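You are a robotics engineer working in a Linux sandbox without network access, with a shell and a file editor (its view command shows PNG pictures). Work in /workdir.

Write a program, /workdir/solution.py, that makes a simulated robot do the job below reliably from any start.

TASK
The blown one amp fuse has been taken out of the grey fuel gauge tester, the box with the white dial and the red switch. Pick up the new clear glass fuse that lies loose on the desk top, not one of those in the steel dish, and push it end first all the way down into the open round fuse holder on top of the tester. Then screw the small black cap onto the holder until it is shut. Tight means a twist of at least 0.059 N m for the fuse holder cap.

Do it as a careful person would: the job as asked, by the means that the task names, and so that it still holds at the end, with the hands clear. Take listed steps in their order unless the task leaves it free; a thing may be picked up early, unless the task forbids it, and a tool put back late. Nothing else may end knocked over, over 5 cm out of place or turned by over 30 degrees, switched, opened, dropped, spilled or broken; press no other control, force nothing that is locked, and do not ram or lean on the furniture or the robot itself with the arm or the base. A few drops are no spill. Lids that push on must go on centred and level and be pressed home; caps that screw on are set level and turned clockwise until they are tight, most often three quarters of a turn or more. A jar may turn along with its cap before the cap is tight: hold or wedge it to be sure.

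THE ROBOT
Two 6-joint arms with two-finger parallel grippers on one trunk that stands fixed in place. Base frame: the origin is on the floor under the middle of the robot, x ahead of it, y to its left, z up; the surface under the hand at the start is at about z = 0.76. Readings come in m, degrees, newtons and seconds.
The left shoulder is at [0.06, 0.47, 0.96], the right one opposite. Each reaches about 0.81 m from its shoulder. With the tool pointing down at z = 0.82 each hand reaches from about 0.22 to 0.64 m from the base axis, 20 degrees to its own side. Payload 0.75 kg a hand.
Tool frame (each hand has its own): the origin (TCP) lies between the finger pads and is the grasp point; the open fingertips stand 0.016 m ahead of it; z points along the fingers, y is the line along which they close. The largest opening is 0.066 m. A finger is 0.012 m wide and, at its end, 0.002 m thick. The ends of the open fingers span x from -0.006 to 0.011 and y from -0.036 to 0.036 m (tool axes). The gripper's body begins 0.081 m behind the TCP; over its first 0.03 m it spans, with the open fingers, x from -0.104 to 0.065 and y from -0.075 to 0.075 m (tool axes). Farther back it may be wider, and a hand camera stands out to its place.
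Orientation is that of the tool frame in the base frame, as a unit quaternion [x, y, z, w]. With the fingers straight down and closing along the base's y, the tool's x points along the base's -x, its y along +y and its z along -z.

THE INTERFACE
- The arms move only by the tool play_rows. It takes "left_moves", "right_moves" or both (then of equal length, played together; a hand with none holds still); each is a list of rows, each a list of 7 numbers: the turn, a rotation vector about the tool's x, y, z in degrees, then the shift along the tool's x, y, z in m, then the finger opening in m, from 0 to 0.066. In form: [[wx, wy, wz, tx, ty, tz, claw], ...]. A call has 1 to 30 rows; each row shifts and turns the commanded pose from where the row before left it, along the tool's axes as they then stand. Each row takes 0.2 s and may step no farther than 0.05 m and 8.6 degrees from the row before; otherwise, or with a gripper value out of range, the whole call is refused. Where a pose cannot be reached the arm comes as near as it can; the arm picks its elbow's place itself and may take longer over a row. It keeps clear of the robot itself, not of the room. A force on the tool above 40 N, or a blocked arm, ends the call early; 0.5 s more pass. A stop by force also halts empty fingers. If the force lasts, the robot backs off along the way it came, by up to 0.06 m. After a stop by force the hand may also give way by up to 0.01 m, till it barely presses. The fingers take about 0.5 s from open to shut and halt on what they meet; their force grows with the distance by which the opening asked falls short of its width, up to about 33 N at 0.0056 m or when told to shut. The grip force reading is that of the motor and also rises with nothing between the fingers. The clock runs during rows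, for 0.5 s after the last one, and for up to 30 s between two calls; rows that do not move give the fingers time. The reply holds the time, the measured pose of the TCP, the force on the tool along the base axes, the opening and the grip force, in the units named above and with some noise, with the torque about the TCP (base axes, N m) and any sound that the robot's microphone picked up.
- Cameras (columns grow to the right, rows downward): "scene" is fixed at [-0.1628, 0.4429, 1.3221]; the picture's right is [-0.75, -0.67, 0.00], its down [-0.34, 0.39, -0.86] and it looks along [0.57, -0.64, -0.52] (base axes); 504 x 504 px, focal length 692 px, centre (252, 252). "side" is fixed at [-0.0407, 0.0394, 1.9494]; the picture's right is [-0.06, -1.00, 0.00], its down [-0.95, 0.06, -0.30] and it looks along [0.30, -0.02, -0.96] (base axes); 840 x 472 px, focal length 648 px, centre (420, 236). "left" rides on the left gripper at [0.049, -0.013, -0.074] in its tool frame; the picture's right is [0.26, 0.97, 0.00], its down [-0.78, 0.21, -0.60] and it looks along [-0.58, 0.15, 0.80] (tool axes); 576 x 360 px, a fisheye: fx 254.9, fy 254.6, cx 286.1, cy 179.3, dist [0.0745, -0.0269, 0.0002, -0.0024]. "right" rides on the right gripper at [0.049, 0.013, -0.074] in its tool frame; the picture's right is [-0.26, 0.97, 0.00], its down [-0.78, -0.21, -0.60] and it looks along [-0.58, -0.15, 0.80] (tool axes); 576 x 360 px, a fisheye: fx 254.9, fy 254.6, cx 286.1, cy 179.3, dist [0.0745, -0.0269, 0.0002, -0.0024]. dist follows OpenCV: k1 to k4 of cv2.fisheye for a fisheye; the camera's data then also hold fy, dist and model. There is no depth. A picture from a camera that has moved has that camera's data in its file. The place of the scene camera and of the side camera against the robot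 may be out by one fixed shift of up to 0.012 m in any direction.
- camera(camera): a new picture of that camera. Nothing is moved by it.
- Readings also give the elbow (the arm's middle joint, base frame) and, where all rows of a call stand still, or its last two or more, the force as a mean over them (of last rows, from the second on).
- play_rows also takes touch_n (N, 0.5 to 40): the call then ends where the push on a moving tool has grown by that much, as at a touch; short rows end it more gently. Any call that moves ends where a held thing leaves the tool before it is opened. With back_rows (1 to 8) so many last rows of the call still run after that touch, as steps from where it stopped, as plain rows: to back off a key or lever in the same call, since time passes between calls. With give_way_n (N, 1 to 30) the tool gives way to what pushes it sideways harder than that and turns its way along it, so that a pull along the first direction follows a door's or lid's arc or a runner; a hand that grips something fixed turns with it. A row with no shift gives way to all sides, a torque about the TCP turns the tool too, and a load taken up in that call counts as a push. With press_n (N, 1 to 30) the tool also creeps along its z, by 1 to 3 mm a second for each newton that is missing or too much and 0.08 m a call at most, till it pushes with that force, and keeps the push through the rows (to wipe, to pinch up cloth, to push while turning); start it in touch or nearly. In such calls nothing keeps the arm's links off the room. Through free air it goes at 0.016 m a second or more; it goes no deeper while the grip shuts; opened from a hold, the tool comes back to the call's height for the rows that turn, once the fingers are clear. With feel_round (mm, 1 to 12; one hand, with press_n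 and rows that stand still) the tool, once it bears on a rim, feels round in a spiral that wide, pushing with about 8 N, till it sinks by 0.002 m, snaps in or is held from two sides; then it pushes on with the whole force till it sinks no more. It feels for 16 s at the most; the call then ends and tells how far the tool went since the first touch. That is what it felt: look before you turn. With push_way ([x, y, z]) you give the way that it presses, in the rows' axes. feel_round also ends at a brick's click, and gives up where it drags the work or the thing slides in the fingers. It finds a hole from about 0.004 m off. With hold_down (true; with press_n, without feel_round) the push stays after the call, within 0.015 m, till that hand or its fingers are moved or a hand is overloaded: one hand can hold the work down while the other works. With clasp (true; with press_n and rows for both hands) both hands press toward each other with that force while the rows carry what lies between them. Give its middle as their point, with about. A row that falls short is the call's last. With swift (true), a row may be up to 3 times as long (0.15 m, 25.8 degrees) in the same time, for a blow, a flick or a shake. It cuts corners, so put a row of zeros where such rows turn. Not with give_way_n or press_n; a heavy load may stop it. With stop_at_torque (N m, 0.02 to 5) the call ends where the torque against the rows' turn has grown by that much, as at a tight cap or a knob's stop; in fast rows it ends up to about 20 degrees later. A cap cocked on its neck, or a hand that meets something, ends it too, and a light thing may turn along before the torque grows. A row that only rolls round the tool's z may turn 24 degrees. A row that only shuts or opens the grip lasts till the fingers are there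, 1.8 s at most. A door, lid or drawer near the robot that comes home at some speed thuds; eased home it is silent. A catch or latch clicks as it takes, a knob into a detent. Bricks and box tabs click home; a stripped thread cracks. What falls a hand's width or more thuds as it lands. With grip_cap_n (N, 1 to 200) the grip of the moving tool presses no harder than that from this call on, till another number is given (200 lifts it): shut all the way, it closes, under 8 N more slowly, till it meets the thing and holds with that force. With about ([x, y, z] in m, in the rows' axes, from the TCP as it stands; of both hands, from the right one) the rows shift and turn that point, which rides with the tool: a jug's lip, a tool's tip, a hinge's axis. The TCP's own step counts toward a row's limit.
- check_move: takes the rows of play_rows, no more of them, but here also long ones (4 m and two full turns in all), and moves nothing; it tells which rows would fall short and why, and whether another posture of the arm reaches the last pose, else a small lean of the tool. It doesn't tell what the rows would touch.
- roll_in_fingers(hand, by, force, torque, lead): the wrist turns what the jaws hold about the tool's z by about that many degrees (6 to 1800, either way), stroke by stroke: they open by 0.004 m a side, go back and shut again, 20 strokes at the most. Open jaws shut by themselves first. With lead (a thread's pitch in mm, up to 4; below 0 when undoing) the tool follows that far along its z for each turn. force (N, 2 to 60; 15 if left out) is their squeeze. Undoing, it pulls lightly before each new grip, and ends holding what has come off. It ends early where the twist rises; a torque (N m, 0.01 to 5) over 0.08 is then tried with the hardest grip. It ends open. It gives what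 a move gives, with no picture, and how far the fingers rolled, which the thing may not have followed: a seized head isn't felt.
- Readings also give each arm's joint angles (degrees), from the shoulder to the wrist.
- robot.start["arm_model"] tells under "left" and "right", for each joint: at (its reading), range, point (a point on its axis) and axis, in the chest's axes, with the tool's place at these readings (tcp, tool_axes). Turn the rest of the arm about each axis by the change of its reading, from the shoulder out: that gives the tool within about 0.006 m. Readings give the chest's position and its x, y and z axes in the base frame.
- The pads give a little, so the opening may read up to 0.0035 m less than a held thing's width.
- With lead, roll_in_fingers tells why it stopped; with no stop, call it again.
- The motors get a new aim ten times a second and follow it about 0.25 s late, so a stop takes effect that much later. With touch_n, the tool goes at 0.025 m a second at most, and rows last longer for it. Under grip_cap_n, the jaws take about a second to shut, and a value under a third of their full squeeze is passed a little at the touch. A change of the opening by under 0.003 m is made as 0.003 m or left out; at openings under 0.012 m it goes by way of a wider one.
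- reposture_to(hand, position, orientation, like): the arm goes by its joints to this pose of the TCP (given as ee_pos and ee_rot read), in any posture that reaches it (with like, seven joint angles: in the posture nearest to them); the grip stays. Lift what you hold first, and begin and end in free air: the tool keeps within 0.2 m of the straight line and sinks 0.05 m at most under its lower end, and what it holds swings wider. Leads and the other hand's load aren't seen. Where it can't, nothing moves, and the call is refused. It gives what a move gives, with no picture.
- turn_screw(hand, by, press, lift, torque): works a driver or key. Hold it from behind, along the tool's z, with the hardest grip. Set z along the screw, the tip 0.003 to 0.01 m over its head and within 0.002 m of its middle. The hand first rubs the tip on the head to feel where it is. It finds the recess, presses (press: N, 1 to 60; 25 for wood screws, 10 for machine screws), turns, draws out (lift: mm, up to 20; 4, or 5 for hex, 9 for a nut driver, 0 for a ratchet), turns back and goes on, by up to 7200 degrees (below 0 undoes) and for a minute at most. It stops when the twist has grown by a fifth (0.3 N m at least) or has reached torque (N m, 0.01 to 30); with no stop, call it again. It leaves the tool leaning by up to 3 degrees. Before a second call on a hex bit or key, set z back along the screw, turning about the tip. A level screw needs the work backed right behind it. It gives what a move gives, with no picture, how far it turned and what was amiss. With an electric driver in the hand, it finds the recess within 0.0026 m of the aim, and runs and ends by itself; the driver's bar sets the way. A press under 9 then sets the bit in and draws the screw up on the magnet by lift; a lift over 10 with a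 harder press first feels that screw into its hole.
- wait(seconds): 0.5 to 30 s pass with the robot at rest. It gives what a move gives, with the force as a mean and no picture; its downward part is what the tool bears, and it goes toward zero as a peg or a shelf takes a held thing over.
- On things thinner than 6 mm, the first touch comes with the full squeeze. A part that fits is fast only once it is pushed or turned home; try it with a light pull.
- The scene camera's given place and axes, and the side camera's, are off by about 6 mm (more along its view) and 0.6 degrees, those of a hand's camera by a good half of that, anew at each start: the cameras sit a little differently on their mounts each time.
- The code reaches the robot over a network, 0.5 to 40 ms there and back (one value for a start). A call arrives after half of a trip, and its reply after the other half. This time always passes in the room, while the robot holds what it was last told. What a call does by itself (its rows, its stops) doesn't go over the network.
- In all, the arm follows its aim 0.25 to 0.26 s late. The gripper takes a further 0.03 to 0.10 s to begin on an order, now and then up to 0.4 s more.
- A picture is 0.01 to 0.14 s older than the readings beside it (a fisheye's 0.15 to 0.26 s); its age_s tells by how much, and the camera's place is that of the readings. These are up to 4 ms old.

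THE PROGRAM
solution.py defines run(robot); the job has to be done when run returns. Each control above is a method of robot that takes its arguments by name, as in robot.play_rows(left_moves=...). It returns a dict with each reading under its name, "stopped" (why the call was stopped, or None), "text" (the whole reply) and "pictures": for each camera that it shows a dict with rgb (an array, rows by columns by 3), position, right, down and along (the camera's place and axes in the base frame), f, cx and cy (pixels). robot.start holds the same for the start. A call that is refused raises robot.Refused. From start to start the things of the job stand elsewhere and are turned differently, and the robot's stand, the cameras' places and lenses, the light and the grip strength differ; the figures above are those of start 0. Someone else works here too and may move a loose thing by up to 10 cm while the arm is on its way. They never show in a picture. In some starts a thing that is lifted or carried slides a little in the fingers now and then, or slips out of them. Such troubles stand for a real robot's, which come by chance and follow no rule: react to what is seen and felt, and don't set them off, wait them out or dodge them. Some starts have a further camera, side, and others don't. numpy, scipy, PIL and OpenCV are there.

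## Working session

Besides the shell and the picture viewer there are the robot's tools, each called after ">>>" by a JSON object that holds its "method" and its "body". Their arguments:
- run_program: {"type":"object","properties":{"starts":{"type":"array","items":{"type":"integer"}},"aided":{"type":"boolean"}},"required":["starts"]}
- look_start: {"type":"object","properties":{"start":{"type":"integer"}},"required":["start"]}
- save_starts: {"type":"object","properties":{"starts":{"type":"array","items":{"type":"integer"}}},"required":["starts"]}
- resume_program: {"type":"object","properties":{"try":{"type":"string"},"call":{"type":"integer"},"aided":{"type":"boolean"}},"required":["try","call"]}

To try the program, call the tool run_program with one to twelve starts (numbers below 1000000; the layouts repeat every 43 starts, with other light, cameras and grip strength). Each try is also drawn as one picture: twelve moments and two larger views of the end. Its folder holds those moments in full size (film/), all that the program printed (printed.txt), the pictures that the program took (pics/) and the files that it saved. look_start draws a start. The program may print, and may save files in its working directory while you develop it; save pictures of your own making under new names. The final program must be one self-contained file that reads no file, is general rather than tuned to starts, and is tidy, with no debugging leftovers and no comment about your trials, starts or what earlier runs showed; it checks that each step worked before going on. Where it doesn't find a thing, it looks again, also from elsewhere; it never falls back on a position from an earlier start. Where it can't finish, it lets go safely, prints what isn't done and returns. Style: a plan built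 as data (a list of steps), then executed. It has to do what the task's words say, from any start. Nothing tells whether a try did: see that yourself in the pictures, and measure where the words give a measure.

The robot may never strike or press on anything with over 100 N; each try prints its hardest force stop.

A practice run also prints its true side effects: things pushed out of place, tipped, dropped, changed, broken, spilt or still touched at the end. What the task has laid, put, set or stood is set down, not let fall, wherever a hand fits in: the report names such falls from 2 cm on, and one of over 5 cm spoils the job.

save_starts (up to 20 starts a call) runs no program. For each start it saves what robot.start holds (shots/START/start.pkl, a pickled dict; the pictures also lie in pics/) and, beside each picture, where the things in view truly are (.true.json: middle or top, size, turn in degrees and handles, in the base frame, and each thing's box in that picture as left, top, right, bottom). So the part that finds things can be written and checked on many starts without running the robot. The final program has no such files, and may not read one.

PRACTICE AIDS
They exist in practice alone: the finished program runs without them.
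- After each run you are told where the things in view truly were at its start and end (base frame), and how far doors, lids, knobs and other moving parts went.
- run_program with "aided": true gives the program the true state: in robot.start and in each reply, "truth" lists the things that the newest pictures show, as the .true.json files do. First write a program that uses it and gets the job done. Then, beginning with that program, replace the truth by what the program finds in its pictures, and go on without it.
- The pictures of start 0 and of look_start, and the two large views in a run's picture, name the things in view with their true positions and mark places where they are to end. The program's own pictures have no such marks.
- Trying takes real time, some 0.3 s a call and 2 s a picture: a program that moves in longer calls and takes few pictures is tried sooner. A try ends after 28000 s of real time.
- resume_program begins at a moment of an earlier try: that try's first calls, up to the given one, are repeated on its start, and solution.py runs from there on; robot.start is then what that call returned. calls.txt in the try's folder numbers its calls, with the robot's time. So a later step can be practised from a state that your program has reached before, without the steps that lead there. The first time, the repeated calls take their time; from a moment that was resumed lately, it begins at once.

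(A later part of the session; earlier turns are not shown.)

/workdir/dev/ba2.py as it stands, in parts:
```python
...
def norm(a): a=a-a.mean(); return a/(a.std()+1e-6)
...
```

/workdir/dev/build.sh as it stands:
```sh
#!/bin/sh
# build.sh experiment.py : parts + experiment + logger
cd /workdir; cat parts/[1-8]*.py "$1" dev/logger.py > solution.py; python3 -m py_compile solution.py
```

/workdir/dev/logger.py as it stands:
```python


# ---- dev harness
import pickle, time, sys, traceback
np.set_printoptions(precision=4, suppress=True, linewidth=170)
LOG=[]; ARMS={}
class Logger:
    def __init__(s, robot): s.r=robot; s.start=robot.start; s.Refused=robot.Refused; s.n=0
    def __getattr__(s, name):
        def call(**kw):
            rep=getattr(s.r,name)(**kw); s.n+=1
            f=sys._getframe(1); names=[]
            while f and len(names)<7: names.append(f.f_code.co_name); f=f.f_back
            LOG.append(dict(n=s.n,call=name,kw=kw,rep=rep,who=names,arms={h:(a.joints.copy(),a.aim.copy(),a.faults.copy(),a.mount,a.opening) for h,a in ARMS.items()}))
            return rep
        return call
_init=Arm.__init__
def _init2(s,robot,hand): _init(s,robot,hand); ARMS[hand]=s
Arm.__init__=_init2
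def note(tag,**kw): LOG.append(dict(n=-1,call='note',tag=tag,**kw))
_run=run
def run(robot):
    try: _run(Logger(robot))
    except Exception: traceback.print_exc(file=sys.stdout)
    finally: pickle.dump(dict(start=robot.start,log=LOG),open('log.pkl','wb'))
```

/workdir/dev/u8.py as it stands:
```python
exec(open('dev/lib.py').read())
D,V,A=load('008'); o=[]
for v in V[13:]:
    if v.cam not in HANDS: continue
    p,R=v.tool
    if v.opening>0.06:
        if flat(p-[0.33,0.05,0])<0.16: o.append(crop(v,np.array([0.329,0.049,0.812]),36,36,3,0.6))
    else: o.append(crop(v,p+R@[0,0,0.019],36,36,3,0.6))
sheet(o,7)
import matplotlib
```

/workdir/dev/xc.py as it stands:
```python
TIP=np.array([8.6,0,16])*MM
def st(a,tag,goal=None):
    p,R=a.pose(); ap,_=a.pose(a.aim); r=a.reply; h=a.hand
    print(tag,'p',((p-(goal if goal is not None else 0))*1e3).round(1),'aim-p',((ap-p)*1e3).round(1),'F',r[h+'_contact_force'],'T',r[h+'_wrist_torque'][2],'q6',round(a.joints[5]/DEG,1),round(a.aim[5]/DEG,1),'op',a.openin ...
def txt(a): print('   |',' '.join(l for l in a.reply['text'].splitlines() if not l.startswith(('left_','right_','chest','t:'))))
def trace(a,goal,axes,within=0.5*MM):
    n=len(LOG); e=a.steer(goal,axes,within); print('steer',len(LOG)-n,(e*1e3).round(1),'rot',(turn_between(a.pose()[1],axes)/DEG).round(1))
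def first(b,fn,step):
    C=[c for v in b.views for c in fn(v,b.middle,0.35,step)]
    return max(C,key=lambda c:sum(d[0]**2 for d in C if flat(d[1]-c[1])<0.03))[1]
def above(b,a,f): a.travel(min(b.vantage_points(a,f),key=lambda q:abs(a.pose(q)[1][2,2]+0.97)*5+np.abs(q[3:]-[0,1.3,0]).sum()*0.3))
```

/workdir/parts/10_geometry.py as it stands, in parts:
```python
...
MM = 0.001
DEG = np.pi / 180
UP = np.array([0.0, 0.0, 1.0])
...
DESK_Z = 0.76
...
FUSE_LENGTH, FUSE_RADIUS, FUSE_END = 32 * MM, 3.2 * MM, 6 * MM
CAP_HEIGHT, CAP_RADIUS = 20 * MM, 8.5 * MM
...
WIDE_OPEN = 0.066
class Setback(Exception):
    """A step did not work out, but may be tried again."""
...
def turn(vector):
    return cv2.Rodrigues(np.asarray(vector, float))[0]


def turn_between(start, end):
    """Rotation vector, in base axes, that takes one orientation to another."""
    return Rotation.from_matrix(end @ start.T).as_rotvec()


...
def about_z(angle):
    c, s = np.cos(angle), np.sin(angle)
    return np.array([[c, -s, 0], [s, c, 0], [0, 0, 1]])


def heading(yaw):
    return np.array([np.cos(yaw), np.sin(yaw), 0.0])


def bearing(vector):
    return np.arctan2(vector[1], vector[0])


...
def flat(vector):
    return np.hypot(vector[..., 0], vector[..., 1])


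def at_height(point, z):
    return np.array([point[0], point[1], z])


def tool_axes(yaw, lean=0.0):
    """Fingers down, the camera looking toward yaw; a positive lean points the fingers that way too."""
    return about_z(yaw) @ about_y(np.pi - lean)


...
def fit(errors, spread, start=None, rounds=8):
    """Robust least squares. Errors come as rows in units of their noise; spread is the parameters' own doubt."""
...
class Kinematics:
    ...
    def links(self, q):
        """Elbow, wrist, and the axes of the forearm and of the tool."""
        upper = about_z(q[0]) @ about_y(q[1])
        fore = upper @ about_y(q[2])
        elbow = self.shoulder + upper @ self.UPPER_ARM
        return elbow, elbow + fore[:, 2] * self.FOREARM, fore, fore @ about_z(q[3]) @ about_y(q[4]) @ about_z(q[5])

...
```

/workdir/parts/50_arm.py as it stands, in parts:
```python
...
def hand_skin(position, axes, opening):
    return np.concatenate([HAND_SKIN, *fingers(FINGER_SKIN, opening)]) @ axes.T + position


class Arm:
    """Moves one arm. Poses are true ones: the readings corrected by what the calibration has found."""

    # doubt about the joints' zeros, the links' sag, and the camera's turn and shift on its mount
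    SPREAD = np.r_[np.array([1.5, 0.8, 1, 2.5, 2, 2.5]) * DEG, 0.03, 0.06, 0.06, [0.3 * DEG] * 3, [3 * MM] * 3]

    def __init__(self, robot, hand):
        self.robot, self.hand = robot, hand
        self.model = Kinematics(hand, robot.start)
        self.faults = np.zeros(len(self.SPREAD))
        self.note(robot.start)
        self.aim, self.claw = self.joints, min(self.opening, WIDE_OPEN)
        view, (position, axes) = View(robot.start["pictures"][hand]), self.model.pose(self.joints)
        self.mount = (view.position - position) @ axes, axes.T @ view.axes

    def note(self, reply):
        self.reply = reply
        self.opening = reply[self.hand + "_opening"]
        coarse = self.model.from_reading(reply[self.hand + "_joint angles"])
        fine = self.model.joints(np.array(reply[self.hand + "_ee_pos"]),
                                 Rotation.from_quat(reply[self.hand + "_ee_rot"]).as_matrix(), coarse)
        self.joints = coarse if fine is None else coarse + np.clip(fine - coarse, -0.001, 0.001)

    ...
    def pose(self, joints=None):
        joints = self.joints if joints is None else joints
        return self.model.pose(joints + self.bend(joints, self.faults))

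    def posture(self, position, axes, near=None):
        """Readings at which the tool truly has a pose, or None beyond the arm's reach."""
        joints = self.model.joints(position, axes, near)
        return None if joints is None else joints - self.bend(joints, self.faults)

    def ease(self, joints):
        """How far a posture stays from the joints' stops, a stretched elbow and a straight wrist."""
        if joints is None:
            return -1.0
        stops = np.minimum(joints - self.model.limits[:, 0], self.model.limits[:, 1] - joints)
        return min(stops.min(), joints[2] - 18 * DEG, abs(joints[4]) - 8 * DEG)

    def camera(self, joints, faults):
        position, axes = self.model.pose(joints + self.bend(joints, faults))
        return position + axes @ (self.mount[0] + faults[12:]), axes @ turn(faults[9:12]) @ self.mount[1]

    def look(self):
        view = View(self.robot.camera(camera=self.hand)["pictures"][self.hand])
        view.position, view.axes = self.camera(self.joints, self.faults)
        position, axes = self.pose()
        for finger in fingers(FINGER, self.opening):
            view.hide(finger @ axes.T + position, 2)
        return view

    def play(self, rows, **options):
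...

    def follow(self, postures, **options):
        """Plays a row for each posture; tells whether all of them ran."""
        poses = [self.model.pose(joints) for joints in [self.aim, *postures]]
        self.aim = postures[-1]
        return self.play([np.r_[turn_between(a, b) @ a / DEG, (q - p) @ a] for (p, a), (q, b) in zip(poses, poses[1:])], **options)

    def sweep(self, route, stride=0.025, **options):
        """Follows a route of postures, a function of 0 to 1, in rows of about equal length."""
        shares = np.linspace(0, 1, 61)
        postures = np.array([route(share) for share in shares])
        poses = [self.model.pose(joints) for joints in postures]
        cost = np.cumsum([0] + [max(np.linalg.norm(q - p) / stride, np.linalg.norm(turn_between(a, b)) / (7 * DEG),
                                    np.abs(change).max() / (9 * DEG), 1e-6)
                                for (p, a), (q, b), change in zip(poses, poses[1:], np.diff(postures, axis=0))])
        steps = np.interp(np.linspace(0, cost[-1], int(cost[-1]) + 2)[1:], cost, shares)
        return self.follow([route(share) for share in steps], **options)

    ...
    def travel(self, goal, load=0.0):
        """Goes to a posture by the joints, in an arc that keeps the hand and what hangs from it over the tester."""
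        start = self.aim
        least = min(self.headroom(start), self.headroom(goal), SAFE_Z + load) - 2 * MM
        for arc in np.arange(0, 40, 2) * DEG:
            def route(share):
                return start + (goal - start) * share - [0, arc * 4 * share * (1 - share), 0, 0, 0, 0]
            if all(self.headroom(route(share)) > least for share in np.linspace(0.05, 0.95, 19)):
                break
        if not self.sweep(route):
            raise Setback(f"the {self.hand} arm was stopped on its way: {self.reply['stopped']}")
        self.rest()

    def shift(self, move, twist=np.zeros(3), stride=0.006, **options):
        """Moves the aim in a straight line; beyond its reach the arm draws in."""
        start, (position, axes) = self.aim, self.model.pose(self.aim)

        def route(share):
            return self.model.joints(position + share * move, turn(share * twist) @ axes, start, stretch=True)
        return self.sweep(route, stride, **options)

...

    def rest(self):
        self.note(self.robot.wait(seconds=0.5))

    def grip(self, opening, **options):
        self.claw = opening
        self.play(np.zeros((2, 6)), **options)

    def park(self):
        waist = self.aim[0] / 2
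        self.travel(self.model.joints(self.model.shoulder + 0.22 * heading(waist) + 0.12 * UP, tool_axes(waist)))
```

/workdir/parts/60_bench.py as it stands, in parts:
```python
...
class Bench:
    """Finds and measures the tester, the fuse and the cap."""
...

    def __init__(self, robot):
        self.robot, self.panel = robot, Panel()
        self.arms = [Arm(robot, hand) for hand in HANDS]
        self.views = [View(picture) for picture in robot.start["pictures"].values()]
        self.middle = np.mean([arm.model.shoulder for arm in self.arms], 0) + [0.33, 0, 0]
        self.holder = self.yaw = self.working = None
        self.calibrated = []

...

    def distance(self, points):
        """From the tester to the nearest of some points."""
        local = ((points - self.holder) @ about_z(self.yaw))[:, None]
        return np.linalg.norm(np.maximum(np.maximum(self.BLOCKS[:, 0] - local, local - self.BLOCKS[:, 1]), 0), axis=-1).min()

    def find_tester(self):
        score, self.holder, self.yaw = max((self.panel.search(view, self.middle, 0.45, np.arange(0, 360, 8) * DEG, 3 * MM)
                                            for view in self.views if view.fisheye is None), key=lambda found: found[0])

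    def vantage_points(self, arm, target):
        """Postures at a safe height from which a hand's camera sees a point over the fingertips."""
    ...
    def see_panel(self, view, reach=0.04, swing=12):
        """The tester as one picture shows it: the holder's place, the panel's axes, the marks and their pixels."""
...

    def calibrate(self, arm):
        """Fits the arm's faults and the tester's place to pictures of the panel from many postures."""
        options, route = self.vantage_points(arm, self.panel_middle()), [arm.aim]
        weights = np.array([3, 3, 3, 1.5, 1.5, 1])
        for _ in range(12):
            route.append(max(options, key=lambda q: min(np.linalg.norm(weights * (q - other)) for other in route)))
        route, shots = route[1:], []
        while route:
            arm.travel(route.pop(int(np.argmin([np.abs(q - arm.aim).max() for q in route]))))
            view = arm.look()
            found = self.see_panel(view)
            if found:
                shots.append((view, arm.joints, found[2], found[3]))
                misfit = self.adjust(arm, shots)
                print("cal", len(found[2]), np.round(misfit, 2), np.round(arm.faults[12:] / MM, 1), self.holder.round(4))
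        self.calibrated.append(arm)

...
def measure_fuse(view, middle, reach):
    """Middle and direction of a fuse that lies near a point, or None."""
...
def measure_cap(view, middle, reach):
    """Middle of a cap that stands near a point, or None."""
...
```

View /workdir/view/a.png

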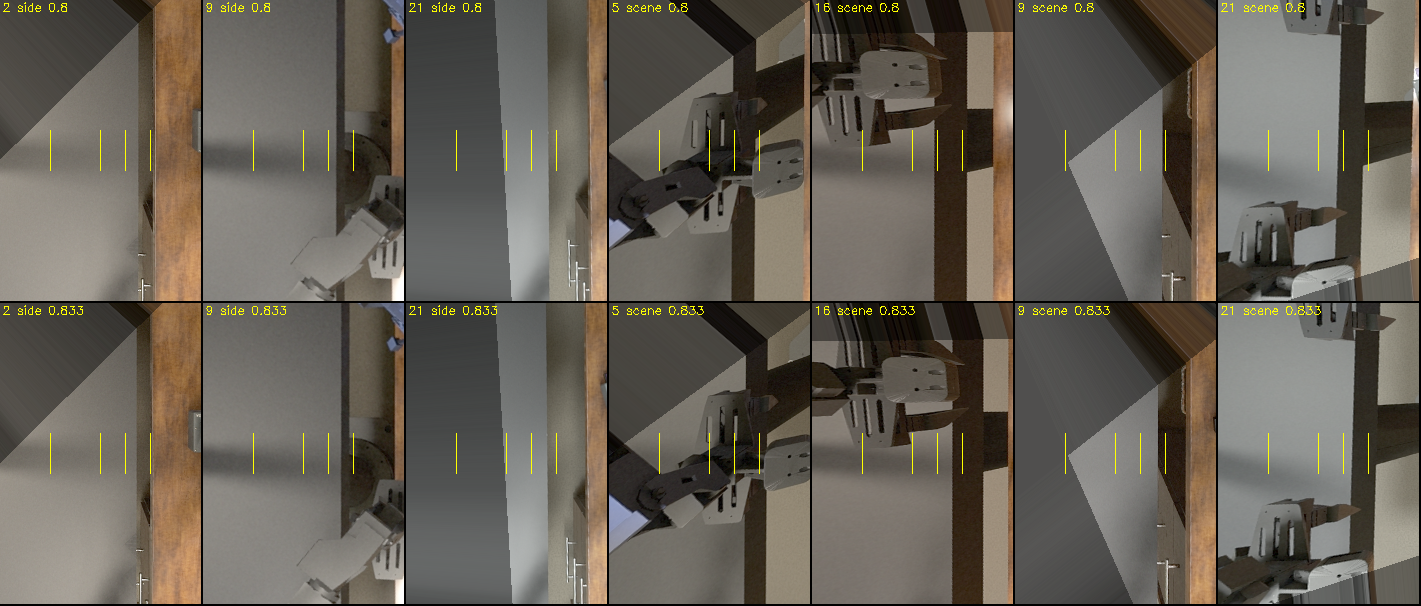

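```bash
cd /workdir && python3 - <<'E'
s=open('parts/50_arm.py').read()
a=s.index('    def follow('); b=s.index('    def sweep(')
s=s[:a]+'''    def follow(self, postures, **options):
        """Plays a row for each posture; tells whether all of them ran."""
        poses = [self.model.pose(joints) for joints in [self.aim, *postures]]
        lag, self.aim = self.aim - self.joints, postures[-1]
        ran = self.play([np.r_[turn_between(a, b) @ a / DEG, (q - p) @ a] for (p, a), (q, b) in zip(poses, poses[1:])], **options)
        self.wound = np.clip(self.wound + self.aim - self.joints - lag, -self.slack(), self.slack()) * ran
        return ran

    def slack(self):
        """Half of the least angle by which a joint's aim must go back before friction lets the joint follow."""
        reach = flat(self.model.links(self.joints)[1] - self.model.shoulder)
        return np.array([0.12, 0.25 + 1.9 * reach, 0.45, 0.15, 0.15, 0.15]) * DEG

'''+s[b:]
a=s.index('    def shift('); b=s.index('    def rest(')
s=s[:a]+'''    def glide(self, position, axes, stride=0.006, gain=1.0, settled=False):
        """Moves straight toward a pose, after taking up the slack of the joints that turn round."""
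        start, (now, turned) = self.joints, self.pose()
        twist = turn_between(turned, axes)

        def change(share):
            return self.posture(now + share * (position - now), turn(share * twist) @ turned, start, True) - start

        whole = gain * change(1)
        if settled:
            whole[1] = max(whole[1], 0)
        base = self.aim + (np.sign(whole) * self.slack() - self.wound) * (np.abs(whole) > self.NOTICEABLE)
        rows = int(max(np.linalg.norm(position - now) / stride, np.linalg.norm(twist) / (5 * DEG))) + 1
        postures = [base + gain * change(row / rows) for row in range(rows)] if rows > 1 else []
        if not self.follow(postures + [base + whole]):
            raise Setback(f"the {self.hand} hand was stopped: {self.reply['stopped']}")

    def lift(self, height):
        position, axes = self.pose()
        self.glide(position + height * UP, axes, 0.008)

    def hover(self, position, axes):
        """Comes to a pose from above, to a millimetre or two."""
        if self.pose()[0][2] < position[2]:
            self.glide(position + 0.012 * UP, axes)
        self.glide(position + 4 * MM * UP, axes, 0.008)
        for _ in range(4):
            if np.linalg.norm(position - self.pose()[0]) > 1.5 * MM:
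                self.glide(position, axes, settled=True)

    def lower(self, position, axes, gate, within=0.5 * MM, patience=5 * MM):
        """Feels down a plumb line to a pose, and passes the height gate only well on the line.

        Returns False if the hand comes to bear on something before; it is then eased off again.
        """
        level, pushed, waited, eased = self.pose()[0][2], 0.0, 0, self.aim
        for _ in range(80):
            now = self.pose()[0]
            if now[2] < position[2] + 0.5 * MM:
                return True
            above = now[2] - gate
            ready = above < 0 or waited > 7 or flat(position - now) < within + 0.12 * max(0, above - 2 * MM)
            drop = min(max(1.2 * MM, 0.3 * above), 4 * MM) if above > -3 * MM else 2 * MM
            drop, waited = (drop, 0) if ready else (0.0, waited + 1)
            level = now[2] - drop if ready else min(level, now[2] + MM)
            share = 1.0 if above > 0 else 0.25
            self.glide(at_height(now + share * (position - now), level), axes, settled=True)
            sunk = now[2] - self.pose()[0][2]
            pushed = max(0.0, min(pushed + drop - sunk, patience * (2 if sunk < 0.4 * MM else 0.5)))
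            if sunk > 0.4 * MM:
                eased = self.aim
            if pushed > patience and above < 3 * MM:
                self.follow([eased])
                return False
        raise Setback(f"the {self.hand} hand does not come down")

'''+s[b:]
s=s.replace('''    def posture(self, position, axes, near=None):
        """Readings at which the tool truly has a pose, or None beyond the arm's reach."""
        joints = self.model.joints(position, axes, near)''','''    def posture(self, position, axes, near=None, stretch=False):
        """Readings at which the tool truly has a pose."""
        joints = self.model.joints(position, axes, near, stretch)''')
s=s.replace("        self.aim, self.claw = self.joints, min(self.opening, WIDE_OPEN)","        self.aim, self.wound, self.claw = self.joints, np.zeros(6), min(self.opening, WIDE_OPEN)")
s=s.replace("[3 * MM] * 3]\n","[3 * MM] * 3]\n    NOTICEABLE = np.array([0.04, 0.08, 0.15, 0.25, 0.25, 0.5]) * DEG\n")
s=s.replace('''            raise Setback(f"the {self.hand} arm was stopped on its way: {self.reply['stopped']}")
        self.rest()''','''            raise Setback(f"the {self.hand} arm was stopped on its way: {self.reply['stopped']}")
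        self.rest()''')
open('parts/50_arm.py','w').write(s)
s=open('parts/60_bench.py').read()
a=s.index('    def distance('); b=s.index('    def find_tester(')
s=s[:a]+'''    def distance(self, points):
        """From the tester and the robot's own platform to the nearest of some points."""
        local = ((points - self.holder) @ about_z(self.yaw))[:, None]
        gaps = np.maximum(np.maximum(self.BLOCKS[:, 0] - local, local - self.BLOCKS[:, 1]), 0)
        return min(np.linalg.norm(gaps, axis=-1).min(), flat(np.maximum(points[:, ::2] - self.PLATFORM, 0)).min())

'''+s[b:]
s=s.replace("\n    def __init__(self, robot):","    # front and top of the platform that carries the arms, with the margin that the robot itself keeps\n    PLATFORM = np.array([0.2, 0.85])\n\n    def __init__(self, robot):",1)
s=s.replace('''    def calibrate(self, arm):''','''    def track(self, view):
        """Corrects the tester's place by a picture of a calibrated hand; returns by how much, or None."""
        found = self.see_panel(view)
        if not found:
            return None
        _, _, points, pixels = found
        x = fit(lambda x: (view.pixels(points @ about_z(self.yaw + x[3]).T + self.holder + x[:3]) - pixels) / 0.3,
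                np.array([0.03, 0.03, 0.5 * MM, 0.2]))
        self.holder, self.yaw = self.holder + x[:3], self.yaw + x[3]
        return x[:3]

    def calibrate(self, arm):''')
s=s.replace('''                print("cal", len(found[2]), np.round(misfit, 2), np.round(arm.faults[12:] / MM, 1), self.holder.round(4))
        self.calibrated''','''        print("cal", len(shots), np.round(misfit, 2), np.round(arm.faults[12:] / MM, 1), self.holder.round(4))
        self.calibrated''')
open('parts/60_bench.py','w').write(s)
s=open('dev/xc.py').read()
s=s.replace("if not l.startswith(('left_','right_','chest','t:'))))","if not l.startswith(('left_','right_','chest','t:','right joints','left joints','stops so'))))")
a=s.index('def trace'); b=s.index('def first')
s=s[:a]+'''def path(a,g,n0):
    P=[a.pose(e['arms'][a.hand][0])[0]-g for e in LOG[n0:] if e['call']=='play_rows']+[a.pose()[0]-g]
    print('   path',' '.join('(%.1f %.1f %.1f)'%tuple(p*1e3) for p in P))
'''+s[b:]
open('dev/xc.py','w').write(s)
E
cat dev/xc.py > dev/x3.py; cat >> dev/x3.py <<'E'
def run(robot):
    b=Bench(robot); b.find_tester()
    for a in b.arms: a.park()
    a=b.arms[1]; b.calibrate(a)
    f=first(b,spot_fuses,0.0015); above(b,a,f)
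    f,u=measure_fuse(a.look(),f,0.04); print('fuse',f,u)
    u=u*np.sign(u[0]); axes=tool_axes(bearing(u),45*DEG)
    g=at_height(f-u*(FUSE_LENGTH/2-6*MM),DESK_Z)-axes@TIP
    a.claw=0.02; a.travel(a.posture(g+0.11*UP,axes)); n=len(LOG)
    a.hover(g+0.015*UP,axes); a.lower(g-0.006*UP,axes,g[2]+2*MM,1*MM,3*MM); path(a,g,n)
    a.look(); a.grip(0.0); st(a,'shut',g); a.look()
    p,R=a.pose(); held=(at_height(f,(p+R@TIP)[2]+FUSE_RADIUS)-p)@R*[1,0,1]; along=u@R*[1,0,1]; print('held',held*1e3,along); note('held',held=held,along=along)
    a.lift(0.02); st(a,'lift',g); a.lift(0.11); a.look()
    tip=held+along*FUSE_LENGTH/2
    best=None
    for yaw in np.arange(0,360,10)*DEG:
        axes=tool_axes(yaw,-45*DEG); p=at_height(b.holder,0.796)-axes@tip; q=a.posture(p,axes); 
        m=min(a.ease(q)/(20*DEG),b.distance(hand_skin(p+0.004*UP,axes,0.015))/0.005,1)-(0.1*abs(q[3]) if q is not None else 0)
        if best is None or m>best[0]: best=m,yaw,axes,q
    m,yaw,axes,q=best; print('insert',m,yaw/DEG,q/DEG)
    a.travel(a.posture(b.holder-axes@tip+0.06*UP,axes),0.02)
    for off in (heading(yaw)*-2.5*MM, 0*UP):
        a.hover(b.holder-axes@tip+off+0.014*UP,axes); print('track',b.track(a.look())); g=b.holder-axes@tip; n=len(LOG)
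        r=a.lower(g+off-(0.006 if off.any() else 0.02)*UP,axes,g[2]); path(a,g,n); print(r); a.look()
        if not r and (a.pose()[0]-g)[2]>-3*MM:
            a.play(np.zeros((3,6)),press_n=4,feel_round=4,push_way=along.tolist()); st(a,'felt',g); txt(a); print('track',b.track(a.look()))
        if off.any():
            for i in range(3): a.lift(0.01); st(a,'up',g)
    a.look(); a.grip(0.03); a.look(); a.lift(0.06); a.look(); robot.camera(camera='scene')
    a.claw=WIDE_OPEN; a.lift(0.04)
    V=b.vantage_points(a,b.holder)
    for q in V[::len(V)//3]: a.travel(q); a.look()
    c=first(b,spot_caps,0.002); above(b,a,c); c,_=measure_cap(a.look(),c,0.04); print('cap',c)
    axes=tool_axes(bearing(c-a.model.shoulder)); grip=np.array([2,0,13])*MM
    a.claw=0.04; a.travel(a.posture(c+0.13*UP,axes)); a.hover(c+0.035*UP-axes@grip,axes); c,_=measure_cap(a.look(),c,0.02); print('cap',c)
    g=c-axes@grip; n=len(LOG); a.lower(g,axes,g[2]); path(a,g,n); a.look(); a.grip(0.0); st(a,'shut',g); a.look()
    p,R=a.pose(); held=(c-p)@R*[1,0,1]; print('held',held*1e3); note('heldcap',held=held)
    a.lift(0.02); st(a,'lift',g); a.lift(0.11); a.look()
    axes=min((tool_axes(y) for y in np.arange(0,360,10)*DEG),key=lambda R:abs(a.posture(b.holder+0.03*UP,R)[5]+150*DEG))
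    a.travel(a.posture(b.holder+0.07*UP-axes@held,axes),0.02); a.hover(b.holder+0.04*UP-axes@held,axes); print('track',b.track(a.look()))
    g=b.holder+UP*CAP_HEIGHT/2-axes@held; n=len(LOG); r=a.lower(g-0.006*UP,axes,g[2]+0.016); path(a,g,n); print(r)
    a.look(); robot.camera(camera='scene')
    for i in range(10):
        a.follow([a.aim+[0,0,0,0,0,10*DEG*k] for k in (1,2,3)]); st(a,'turn',g); 
        if a.reply['text'].count('\\n')>22: txt(a)
        if i%3==0: print('track',b.track(a.look()),b.yaw/DEG)
    a.grip(0.04); a.lift(0.08); a.claw=WIDE_OPEN; a.lift(0.04)
    for q in V[::len(V)//2]: a.travel(q); a.look()
E
dev/build.sh dev/x3.py
```

```text
(no output)
```

>>> {"method": "run_program", "body": {"starts": [2]}}

```text
start 2: the program ran to its end; ended at 249 s after 203 calls; force stops 0; side effects: none; picture: runs/009_start2/film.png
truly, at the start (base frame, m): one amp fuse middle [0.37, -0.11, 0.763], turned -90.0 degrees; tester fuse holder top [0.321, 0.052, 0.794], turned 180.0 degrees; fuel gauge tester middle [0.373, 0.024, 0.795], turned 180.0 degrees; tester switch middle [0.362, 0.052, 0.814], turned to -10.0 degrees (shut -10.0, open 10.0); fuel gauge needle middle [0.421, 0.034, 0.812], turned to -0.0 degrees (shut 0.0, open 100.0); tester battery middle [0.418, -0.019, 0.796], turned 180.0 degrees; fuse holder cap middle [0.44, -0.13, 0.77], turned -90.0 degrees; test probe middle [0.514, 0.212, 0.768], turned 108.0 degrees; test probe middle [0.539, 0.203, 0.768], turned 104.0 degrees; smoked five amp fuse middle [0.61, -0.138, 0.767], turned -90.0 degrees; five amp fuse middle [0.61, -0.114, 0.767], turned -85.0 degrees; fuse dish middle [0.61, -0.115, 0.77], turned -90.0 degrees; fifteen amp fuse middle [0.614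, -0.126, 0.767], turned -95.0 degrees; black lead plug middle [0.61, 0.252, 0.797], turned -70.0 degrees; red lead plug middle [0.628, 0.22, 0.797], turned -70.0 degrees; smoked one amp fuse middle [0.635, -0.12, 0.767], turned 0.0 degrees
truly, at the end (base frame, m): one amp fuse middle [0.329, 0.041, 0.813], turned 115.0 degrees; tester fuse holder top [0.321, 0.052, 0.794], turned 179.0 degrees; fuel gauge tester middle [0.373, 0.024, 0.795], turned 179.0 degrees; fuse holder cap middle [0.319, 0.053, 0.82], turned 143.0 degrees; tester switch middle [0.362, 0.052, 0.814], turned to -10.0 degrees (shut -10.0, open 10.0); tester battery middle [0.418, -0.019, 0.796], turned 179.0 degrees; test probe middle [0.514, 0.212, 0.768], turned 108.0 degrees; test probe middle [0.539, 0.203, 0.768], turned 104.0 degrees; red lead plug middle [0.628, 0.22, 0.797], turned -70.0 degrees; black lead plug middle [0.61, 0.252, 0.797], turned -70.0 degrees; five amp fuse middle [0.61, -0.114, 0.767], turned -85.0 degrees; fuse dish middle [0.61, -0.115, 0.77], turned -90.0 degrees; fifteen amp fuse middle [0.614, -0.126, 0.767], turned -95.0 degrees; smoked five amp fuse middle [0.61, -0.138, 0.767], turned -90.0 degrees; smoked one amp fuse middle [0.635, -0.12, 0.767], turned 0.0 degrees; multimeter dial middle [0.663, 0.255, 0.801], turned to 0.0 degrees (shut 0.0, open 135.0)
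truly, parts that move: tester switch turns from -10 (shut) to 10 (open) degrees: -10 at the start, -10 to -10 on the way, -10 at the end; fuel gauge needle turns from 0 (shut) to 100 (open) degrees: -0 at the start, -0 to -0 on the way, -0 at the end; multimeter dial turns from 0 (shut) to 135 (open) degrees: 0 at the start, 0 to 0 on the way, 0 at the end; monitor power key slides from 0 (shut) to 1 (open) mm: -0 at the start, -0 to -0 on the way, -0 at the end; soldering iron power key slides from 0 (shut) to 1 (open) mm: -0 at the start, -0 to -0 on the way, -0 at the end
0.6, 2.3, -8.9] T -0.28 q6 89.5 87.7 op 0.005 23.7 
up p [-0.6  5.9  4.7] aim-p [ 0.6 -2.4 22.4] F [-1.2, -0.9, -9.9] T -0.29 q6 91.3 89.5 op 0.005 24.5 
up p [-0.   5.6 15.2] aim-p [ 0.1 -2.3 22.1] F [-1.4, -0.3, -9.4] T -0.25 q6 93.8 91.3 op 0.005 23.6 
track None
   path (1.4 -0.4 13.7) (1.4 0.8 11.4) (0.5 -0.2 6.6) (-0.8 0.5 4.6) (-1.1 -0.4 3.0) (-0.5 -0.2 2.4) (0.0 -0.7 2.0) (-0.1 -0.2 2.6) (0.5 0.4 3.1) (1.3 0.8 2.7) (-0.2 -0.3 0.4) (-0.5 -1.2 -2.4) (-0.9 -0.4 -3.1) (0.3 0.5 -3.2) (0.5 1.2 -3.8) (0.7 2.6 -3.3) (0.9 3.2 -4.0) (0.8 3.9 -4.3) (0.2 3.9 -4.4) (0.1 3.9 -4.3)
False
cap [ 0.4453 -0.1345  0.77  ]
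cap [ 0.4456 -0.1345  0.77  ]
   path (0.1 -0.5 31.6) (-1.5 -0.7 24.6) (-0.8 -0.1 16.7) (-1.7 0.4 7.4) (-1.8 0.3 7.2) (-0.4 -0.9 5.8) (-1.3 -2.5 1.0) (1.3 -1.2 -0.3)
shut p [ 1.9  0.6 -0.6] aim-p [-0.1 -3.6 -3. ] F [-2.7, -1.3, 5.4] T 0.01 q6 0.4 -1.4 op 0.0159 24.0 
held [ 3.8647  0.     12.4257]
lift p [ 1.8  0.6 14.4] aim-p [ 4.9  0.7 20. ] F [-1.0, -2.0, -7.9] T 0.02 q6 0.4 -1.4 op 0.0159 24.6 
track [ 0.0001  0.0012 -0.0006]
   path (0.2 0.1 31.0) (-0.1 -0.4 27.3) (-1.8 -2.1 17.6) (-1.6 -1.5 17.7) (0.4 1.0 20.0) (0.6 1.4 17.2) (-0.2 -0.8 16.8) (0.4 -0.1 15.7) (-0.3 -1.4 10.8) (-0.5 -1.5 7.6) (-0.3 -1.2 6.8) (0.4 -0.1 7.2) (1.0 0.9 7.5) (1.2 1.1 7.4)
False
turn p [-0.4  1.3  6.8] aim-p [ -4.4 -11.6  -8.4] F [3.1, 8.3, 7.3] T 0.03 q6 -117.5 -118.8 op 0.0159 24.0 
track None 179.78695121679624
turn p [-1.9  2.5  7.9] aim-p [ -2.9 -12.8  -9.4] F [0.4, 5.1, 6.3] T 0.07 q6 -87.9 -88.8 op 0.0159 23.4 
turn p [-1.1  2.5  7.4] aim-p [ -3.6 -12.8  -8.9] F [1.1, 5.3, 6.6] T 0.07 q6 -57.6 -58.8 op 0.0159 24.3 
turn p [-1.   0.7  7.2] aim-p [ -3.7 -11.   -8.7] F [-1.4, 0.1, 5.8] T 0.04 q6 -27.7 -28.8 op 0.0159 24.3 
track [-0.0003 -0.0006 -0.0001] 177.74398012528368
turn p [0.3 0.2 7.4] aim-p [ -4.9 -10.6  -8.9] F [7.6, 17.4, 10.6] T 0.06 q6 2.2 1.2 op 0.0159 24.2 
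turn p [-0.5 -1.8  2.7] aim-p [-4.2 -8.6 -4.2] F [10.3, 18.8, 8.4] T 0.02 q6 32.4 31.2 op 0.0159 24.6 
turn p [-0.5 -1.6  2.7] aim-p [-4.1 -8.7 -4.1] F [6.7, 13.6, 6.5] T 0.05 q6 62.5 61.2 op 0.0159 24.7 
track None 177.74398012528368
turn p [-0.5 -2.8  2.6] aim-p [-4.2 -7.6 -4.1] F [-14.7, -27.0, -0.8] T 0.0 q6 92.3 91.2 op 0.0159 24.2 
turn p [-0.4 -2.4  2.2] aim-p [-4.3 -8.  -3.8] F [-13.6, -26.2, -0.2] T 0.04 q6 122.4 121.2 op 0.0159 24.0 
turn p [ 0.9 -1.6  2.1] aim-p [-5.6 -8.9 -3.7] F [13.0, 26.4, 9.1] T 0.04 q6 152.4 151.2 op 0.0159 24.5 
track [ 0.0006  0.0005 -0.0003] 176.76174854434842
```

```bash
cd /workdir && head -n -12 runs/009_start2/printed.txt | cut -c1-900
```

```text
cal 12 0.24 [-0.1 -0.3 -1.4] [0.3287 0.0485 0.8102]
fuse [ 0.3763 -0.1139  0.7632] [ 1.     -0.0036  0.    ]
   path (-0.3 -2.8 101.9) (-3.0 -1.9 18.8) (-0.7 0.7 14.4) (1.8 0.1 11.3) (1.6 -1.0 8.8) (0.2 -0.8 7.7) (-0.1 -0.5 5.3) (-0.4 -0.2 3.0) (-1.5 0.0 0.0) (-1.5 -0.3 -0.6) (-1.5 -0.1 -0.7) (-1.4 0.1 -0.6) (-1.3 0.2 -0.8) (-1.2 0.1 -0.7)
shut p [-0.8 -2.2 -0.8] aim-p [-2.5 -2.1 -9.9] F [-3.1, -1.3, 9.9] T -0.27 q6 130.9 131.3 op 0.005 24.2 
held [-1.1747  0.     21.3179] [-0.703   0.      0.7111]
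lift p [-2.1 -2.6  8.8] aim-p [ 0.7  0.8 10. ] F [5.8, 11.7, -11.2] T 0.27 q6 127.4 127.1 op 0.005 24.2 
insert 0.8863898569872991 280.0 [51.0063 38.7215 89.4794 65.0938 37.8134 82.7299]
track None
   path (-0.2 2.8 13.0) (-0.6 2.9 7.7) (-1.1 2.2 3.6) (-0.7 2.3 1.8) (-0.5 2.7 1.6) (0.0 3.5 1.9) (0.1 3.3 1.1) (0.1 3.3 1.8) (-0.0 3.1 1.3) (-0.0 3.8 2.3) (-0.1 2.4 1.8) (-0.1 2.1 1.9) (0.1 2.4 2.0) (0.3 2.4 2.1)
False
felt p [-3.7  9.  -2.5] aim-p [ -1.2 -12.4 -13.9] F [-10.4, -6.5, 8.1] T -0.36 q6 88.1 85.7 op 0.005 23.4 
   | the right tool went since the first touch: [-0.0039, 0.0069, -0.0042]
track None
up p [-0.5  6.3 -2.1] aim-p [ 0.1 -3.  18.4] F [-0.6, 2.3, -8.9] T -0.28 q6 89.5 87.7 op 0.005 23.7 
up p [-0.6  5.9  4.7] aim-p [ 0.6 -2.4 22.4] F [-1.2, -0.9, -9.9] T -0.29 q6 91.3 89.5 op 0.005 24.5 
up p [-0.   5.6 15.2] aim-p [ 0.1 -2.3 22.1] F [-1.4, -0.3, -9.4] T -0.25 q6 93.8 91.3 op 0.005 23.6 
track None
   path (1.4 -0.4 13.7) (1.4 0.8 11.4) (0.5 -0.2 6.6) (-0.8 0.5 4.6) (-1.1 -0.4 3.0) (-0.5 -0.2 2.4) (0.0 -0.7 2.0) (-0.1 -0.2 2.6) (0.5 0.4 3.1) (1.3 0.8 2.7) (-0.2 -0.3 0.4) (-0.5 -1.2 -2.4) (-0.9 -0.4 -3.1) (0.3 0.5 -3.2) (0.5 1.2 -3.8) (0.7 2.6 -3.3) (0.9 3.2 -4.0) (0.8 3.9 -4.3) (0.2 3.9 -4.4) (0.1 3.9 -4.3)
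False
cap [ 0.4453 -0.1345  0.77  ]
cap [ 0.4456 -0.1345  0.77  ]
   path (0.1 -0.5 31.6) (-1.5 -0.7 24.6) (-0.8 -0.1 16.7) (-1.7 0.4 7.4) (-1.8 0.3 7.2) (-0.4 -0.9 5.8) (-1.3 -2.5 1.0) (1.3 -1.2 -0.3)
shut p [ 1.9  0.6 -0.6] aim-p [-0.1 -3.6 -3. ] F [-2.7, -1.3, 5.4] T 0.01 q6 0.4 -1.4 op 0.0159 24.0 
held [ 3.8647  0.     12.4257]
lift p [ 1.8  0.6 14.4] aim-p [ 4.9  0.7 20. ] F [-1.0, -2.0, -7.9] T 0.02 q6 0.4 -1.4 op 0.0159 24.6 
track [ 0.0001  0.0012 -0.0006]
   path (0.2 0.1 31.0) (-0.1 -0.4 27.3) (-1.8 -2.1 17.6) (-1.6 -1.5 17.7) (0.4 1.0 20.0) (0.6 1.4 17.2) (-0.2 -0.8 16.8) (0.4 -0.1 15.7) (-0.3 -1.4 10.8) (-0.5 -1.5 7.6) (-0.3 -1.2 6.8) (0.4 -0.1 7.2) (1.0 0.9 7.5) (1.2 1.1 7.4)
False
turn p [-0.4  1.3  6.8] aim-p [ -4.4 -11.6  -8.4] F [3.1, 8.3, 7.3] T 0.03 q6 -117.5 -118.8 op 0.0159 24.0 
track None 179.78695121679624
```

```bash
cd /workdir && cat dev/xc.py > dev/x4.py; cat >> dev/x4.py <<'E'
def run(robot):
    b=Bench(robot)
    for a in b.arms: a.park()
    a=b.arms[1]; p=np.array([0.36,0.0,0.88]); axes=tool_axes(1.0)
    a.travel(a.posture(p+0.04*UP,axes)); q=a.posture(p,axes); s=a.aim; a.sweep(lambda t:s+(q-s)*t,0.006)
    for j,step,n in ((0,0.05,14),(2,0.15,16),(3,0.1,10),(4,0.1,10),(1,0.1,10)):
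        for sign in ((1,-1) if j!=1 else (1,)):
            out=[]; q0=a.joints.copy(); p0=a.pose()[0]; P=[]
            for k in range(n):
                a.follow([a.aim+np.eye(6)[j]*sign*step*DEG]); out.append((a.joints-q0)/DEG); P.append(np.linalg.norm(a.pose()[0]-p0)*1e3)
            out=np.array(out); print(j,sign*step,'lag',((a.aim-a.joints)/DEG).round(2)); print('   q',out[:,j].round(2)); print('   mm',np.round(P,1)); print('   others max',np.abs(out).max(0).round(2))
    for k in range(4): a.rest(); print(a.pose()[0],a.reply['right_ee_rot'],a.reply['right_joint angles'])
E
dev/build.sh dev/x4.py
```

```text
(no output)
```

>>> {"method": "run_program", "body": {"starts": [2]}}

```text
start 2: the program ran to its end; ended at 98 s after 121 calls; force stops 0; side effects: none; picture: runs/010_start2/film.png
truly, at the start (base frame, m): one amp fuse middle [0.37, -0.11, 0.763], turned -90.0 degrees; tester fuse holder top [0.321, 0.052, 0.794], turned 180.0 degrees; fuel gauge tester middle [0.373, 0.024, 0.795], turned 180.0 degrees; tester switch middle [0.362, 0.052, 0.814], turned to -10.0 degrees (shut -10.0, open 10.0); fuel gauge needle middle [0.421, 0.034, 0.812], turned to -0.0 degrees (shut 0.0, open 100.0); tester battery middle [0.418, -0.019, 0.796], turned 180.0 degrees; fuse holder cap middle [0.44, -0.13, 0.77], turned -90.0 degrees; test probe middle [0.514, 0.212, 0.768], turned 108.0 degrees; test probe middle [0.539, 0.203, 0.768], turned 104.0 degrees; smoked five amp fuse middle [0.61, -0.138, 0.767], turned -90.0 degrees; five amp fuse middle [0.61, -0.114, 0.767], turned -85.0 degrees; fuse dish middle [0.61, -0.115, 0.77], turned -90.0 degrees; fifteen amp fuse middle [0.614, -0.126, 0.767], turned -95.0 degrees; black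 lead plug middle [0.61, 0.252, 0.797], turned -70.0 degrees; red lead plug middle [0.628, 0.22, 0.797], turned -70.0 degrees; smoked one amp fuse middle [0.635, -0.12, 0.767], turned 0.0 degrees
truly, at the end (base frame, m): one amp fuse middle [0.37, -0.11, 0.763], turned -90.0 degrees; tester fuse holder top [0.321, 0.052, 0.794], turned 180.0 degrees; fuel gauge tester middle [0.373, 0.024, 0.795], turned 180.0 degrees; tester switch middle [0.362, 0.052, 0.814], turned to -10.0 degrees (shut -10.0, open 10.0); fuel gauge needle middle [0.421, 0.034, 0.812], turned to -0.0 degrees (shut 0.0, open 100.0); tester battery middle [0.418, -0.019, 0.796], turned 180.0 degrees; fuse holder cap middle [0.44, -0.13, 0.77], turned -90.0 degrees; test probe middle [0.514, 0.212, 0.768], turned 108.0 degrees; five amp fuse middle [0.61, -0.114, 0.767], turned -85.0 degrees; test probe middle [0.539, 0.203, 0.768], turned 104.0 degrees; fuse dish middle [0.61, -0.115, 0.77], turned -90.0 degrees; fifteen amp fuse middle [0.614, -0.126, 0.767], turned -95.0 degrees; smoked five amp fuse middle [0.61, -0.138, 0.767], turned -90.0 degrees; smoked one amp fuse middle [0.635, -0.12, 0.767], turned 0.0 degrees; red lead plug middle [0.628, 0.22, 0.797], turned -70.0 degrees; black lead plug middle [0.61, 0.252, 0.797], turned -70.0 degrees
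truly, parts that move: tester switch turns from -10 (shut) to 10 (open) degrees: -10 at the start, -10 to -10 on the way, -10 at the end; fuel gauge needle turns from 0 (shut) to 100 (open) degrees: -0 at the start, -0 to -0 on the way, -0 at the end
0 0.05 lag [ 0.2  -0.09  0.03  0.1   0.02 -0.1 ]
   q [0.09 0.17 0.19 0.22 0.26 0.39 0.41 0.42 0.43 0.44 0.49 0.67 0.68 0.78]
   mm [ 1.1  3.4  4.   4.3  4.7  7.4  9.   9.1  9.2  9.4  9.9 10.9 10.8 11.5]
   others max [0.78 0.36 1.   0.04 0.83 0.31]
0 -0.05 lag [-0.19 -0.22  0.68  0.09 -0.77 -0.  ]
   q [ 0.01  0.01  0.01  0.01  0.01  0.   -0.01 -0.1  -0.1  -0.25 -0.26 -0.27 -0.29 -0.31]
   mm [0.1 0.6 0.3 0.3 0.3 0.3 0.4 1.1 1.1 2.4 2.6 3.2 3.5 3.6]
   others max [0.31 0.13 0.65 0.01 0.79 0.2 ]
2 0.15 lag [-0.01 -0.22  0.49  0.11 -0.56  0.22]
   q [-0.02  0.45  0.75  0.85  1.05  1.35  1.33  1.24  1.15  1.38  1.63  1.96  2.55  2.55  2.65  2.58]
   mm [ 1.   1.7  4.2  4.3  5.3  6.9  7.7  8.1  7.8  9.3 11.3 12.2 15.3 15.3 16.  16.8]
   others max [0.19 0.1  2.65 0.14 0.92 0.22]
2 -0.15 lag [ 0.05 -0.34 -0.07  0.24 -0.11  0.05]
   q [-0.44 -0.44 -0.44 -0.54 -0.75 -0.94 -1.05 -1.05 -1.14 -1.54 -1.59 -1.65 -1.65 -1.72 -1.79 -1.84]
   mm [ 2.4  2.5  2.5  3.1  3.8  5.6  6.7  6.6  7.8  9.2  9.3  9.7  9.6 10.1 11.2 12.4]
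   others max [0.06 0.2  1.84 0.17 0.45 0.22]
3 0.1 lag [ 0.02 -0.32  0.83  0.36 -0.66  0.04]
   q [0.   0.   0.3  0.47 0.57 0.57 0.57 0.88 0.93 0.89]
   mm [0.2 0.2 1.8 2.7 2.9 3.2 3.1 4.5 5.4 6.2]
   others max [0.04 0.09 0.9  0.93 0.58 0.06]
3 -0.1 lag [ 0.03 -0.42  0.83  0.25 -0.66  0.1 ]
   q [ 0.    0.    0.    0.04  0.08 -0.22 -0.22 -0.3  -0.3  -0.89]
   mm [0.1 1.  1.  0.9 1.3 1.5 1.5 1.5 1.5 3.3]
   others max [0.04 0.2  0.2  0.89 0.3  0.15]
4 0.1 lag [ 0.04 -0.42  0.33  0.26 -0.16  0.1 ]
   q [ 0.   -0.21 -0.24  0.1   0.1   0.1   0.1   0.4   0.5   0.5 ]
   mm [0.  3.1 3.5 3.8 3.9 3.9 3.9 4.3 4.6 4.6]
   others max [0.06 0.08 0.5  0.07 0.5  0.06]
4 -0.1 lag [ 0.08 -0.52  0.63  0.14 -0.66  0.16]
   q [ 0.    0.    0.    0.2   0.25  0.14 -0.16 -0.5  -0.5  -0.5 ]
   mm [0.7 0.5 0.5 1.3 1.9 1.9 2.7 3.  2.9 2.9]
   others max [0.05 0.13 0.51 0.13 0.5  0.06]
1 0.1 lag [ 0.05  0.07  0.45  0.02 -0.47  0.14]
   q [0.02 0.03 0.   0.   0.03 0.   0.   0.01 0.02 0.41]
   mm [0.2 0.5 0.5 1.6 5.  5.1 4.7 4.9 4.9 5.1]
   others max [0.03 0.41 0.96 0.12 0.9  0.02]
[ 0.3604 -0.0009  0.8733] [-0.48, 0.877, -0.004, -0.007] [57.4, 48.2, 0.0, 50.0, 0.0, 82.7, 0.0]
[ 0.3605 -0.0008  0.8731] [-0.48, 0.877, -0.004, -0.007] [57.4, 48.2, 0.0, 50.0, 0.0, 82.7, 0.0]
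[ 0.3606 -0.0008  0.8735] [-0.48, 0.877, -0.004, -0.006] [57.4, 48.2, 0.0, 49.9, 0.0, 82.8, 0.0]
[ 0.3607 -0.0007  0.8734] [-0.48, 0.877, -0.004, -0.006] [57.4, 48.2, 0.0, 49.9, 0.0, 82.8, 0.0]
```

```bash
cd /workdir && head -24 runs/010_start2/printed.txt | cut -c1-200; sed -i "s/load('008')/load(sys.argv[1])/; /matplotlib/d" dev/u8.py; python3 dev/u8.py 009
```

```text
0 0.05 lag [ 0.2  -0.09  0.03  0.1   0.02 -0.1 ]
   q [0.09 0.17 0.19 0.22 0.26 0.39 0.41 0.42 0.43 0.44 0.49 0.67 0.68 0.78]
   mm [ 1.1  3.4  4.   4.3  4.7  7.4  9.   9.1  9.2  9.4  9.9 10.9 10.8 11.5]
   others max [0.78 0.36 1.   0.04 0.83 0.31]
0 -0.05 lag [-0.19 -0.22  0.68  0.09 -0.77 -0.  ]
   q [ 0.01  0.01  0.01  0.01  0.01  0.   -0.01 -0.1  -0.1  -0.25 -0.26 -0.27 -0.29 -0.31]
   mm [0.1 0.6 0.3 0.3 0.3 0.3 0.4 1.1 1.1 2.4 2.6 3.2 3.5 3.6]
   others max [0.31 0.13 0.65 0.01 0.79 0.2 ]
2 0.15 lag [-0.01 -0.22  0.49  0.11 -0.56  0.22]
   q [-0.02  0.45  0.75  0.85  1.05  1.35  1.33  1.24  1.15  1.38  1.63  1.96  2.55  2.55  2.65  2.58]
   mm [ 1.   1.7  4.2  4.3  5.3  6.9  7.7  8.1  7.8  9.3 11.3 12.2 15.3 15.3 16.  16.8]
   others max [0.19 0.1  2.65 0.14 0.92 0.22]
2 -0.15 lag [ 0.05 -0.34 -0.07  0.24 -0.11  0.05]
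   q [-0.44 -0.44 -0.44 -0.54 -0.75 -0.94 -1.05 -1.05 -1.14 -1.54 -1.59 -1.65 -1.65 -1.72 -1.79 -1.84]
   mm [ 2.4  2.5  2.5  3.1  3.8  5.6  6.7  6.6  7.8  9.2  9.3  9.7  9.6 10.1 11.2 12.4]
   others max [0.06 0.2  1.84 0.17 0.45 0.22]
3 0.1 lag [ 0.02 -0.32  0.83  0.36 -0.66  0.04]
   q [0.   0.   0.3  0.47 0.57 0.57 0.57 0.88 0.93 0.89]
   mm [0.2 0.2 1.8 2.7 2.9 3.2 3.1 4.5 5.4 6.2]
   others max [0.04 0.09 0.9  0.93 0.58 0.06]
3 -0.1 lag [ 0.03 -0.42  0.83  0.25 -0.66  0.1 ]
   q [ 0.    0.    0.    0.04  0.08 -0.22 -0.22 -0.3  -0.3  -0.89]
   mm [0.1 1.  1.  0.9 1.3 1.5 1.5 1.5 1.5 3.3]
   others max [0.04 0.2  0.2  0.89 0.3  0.15]
```

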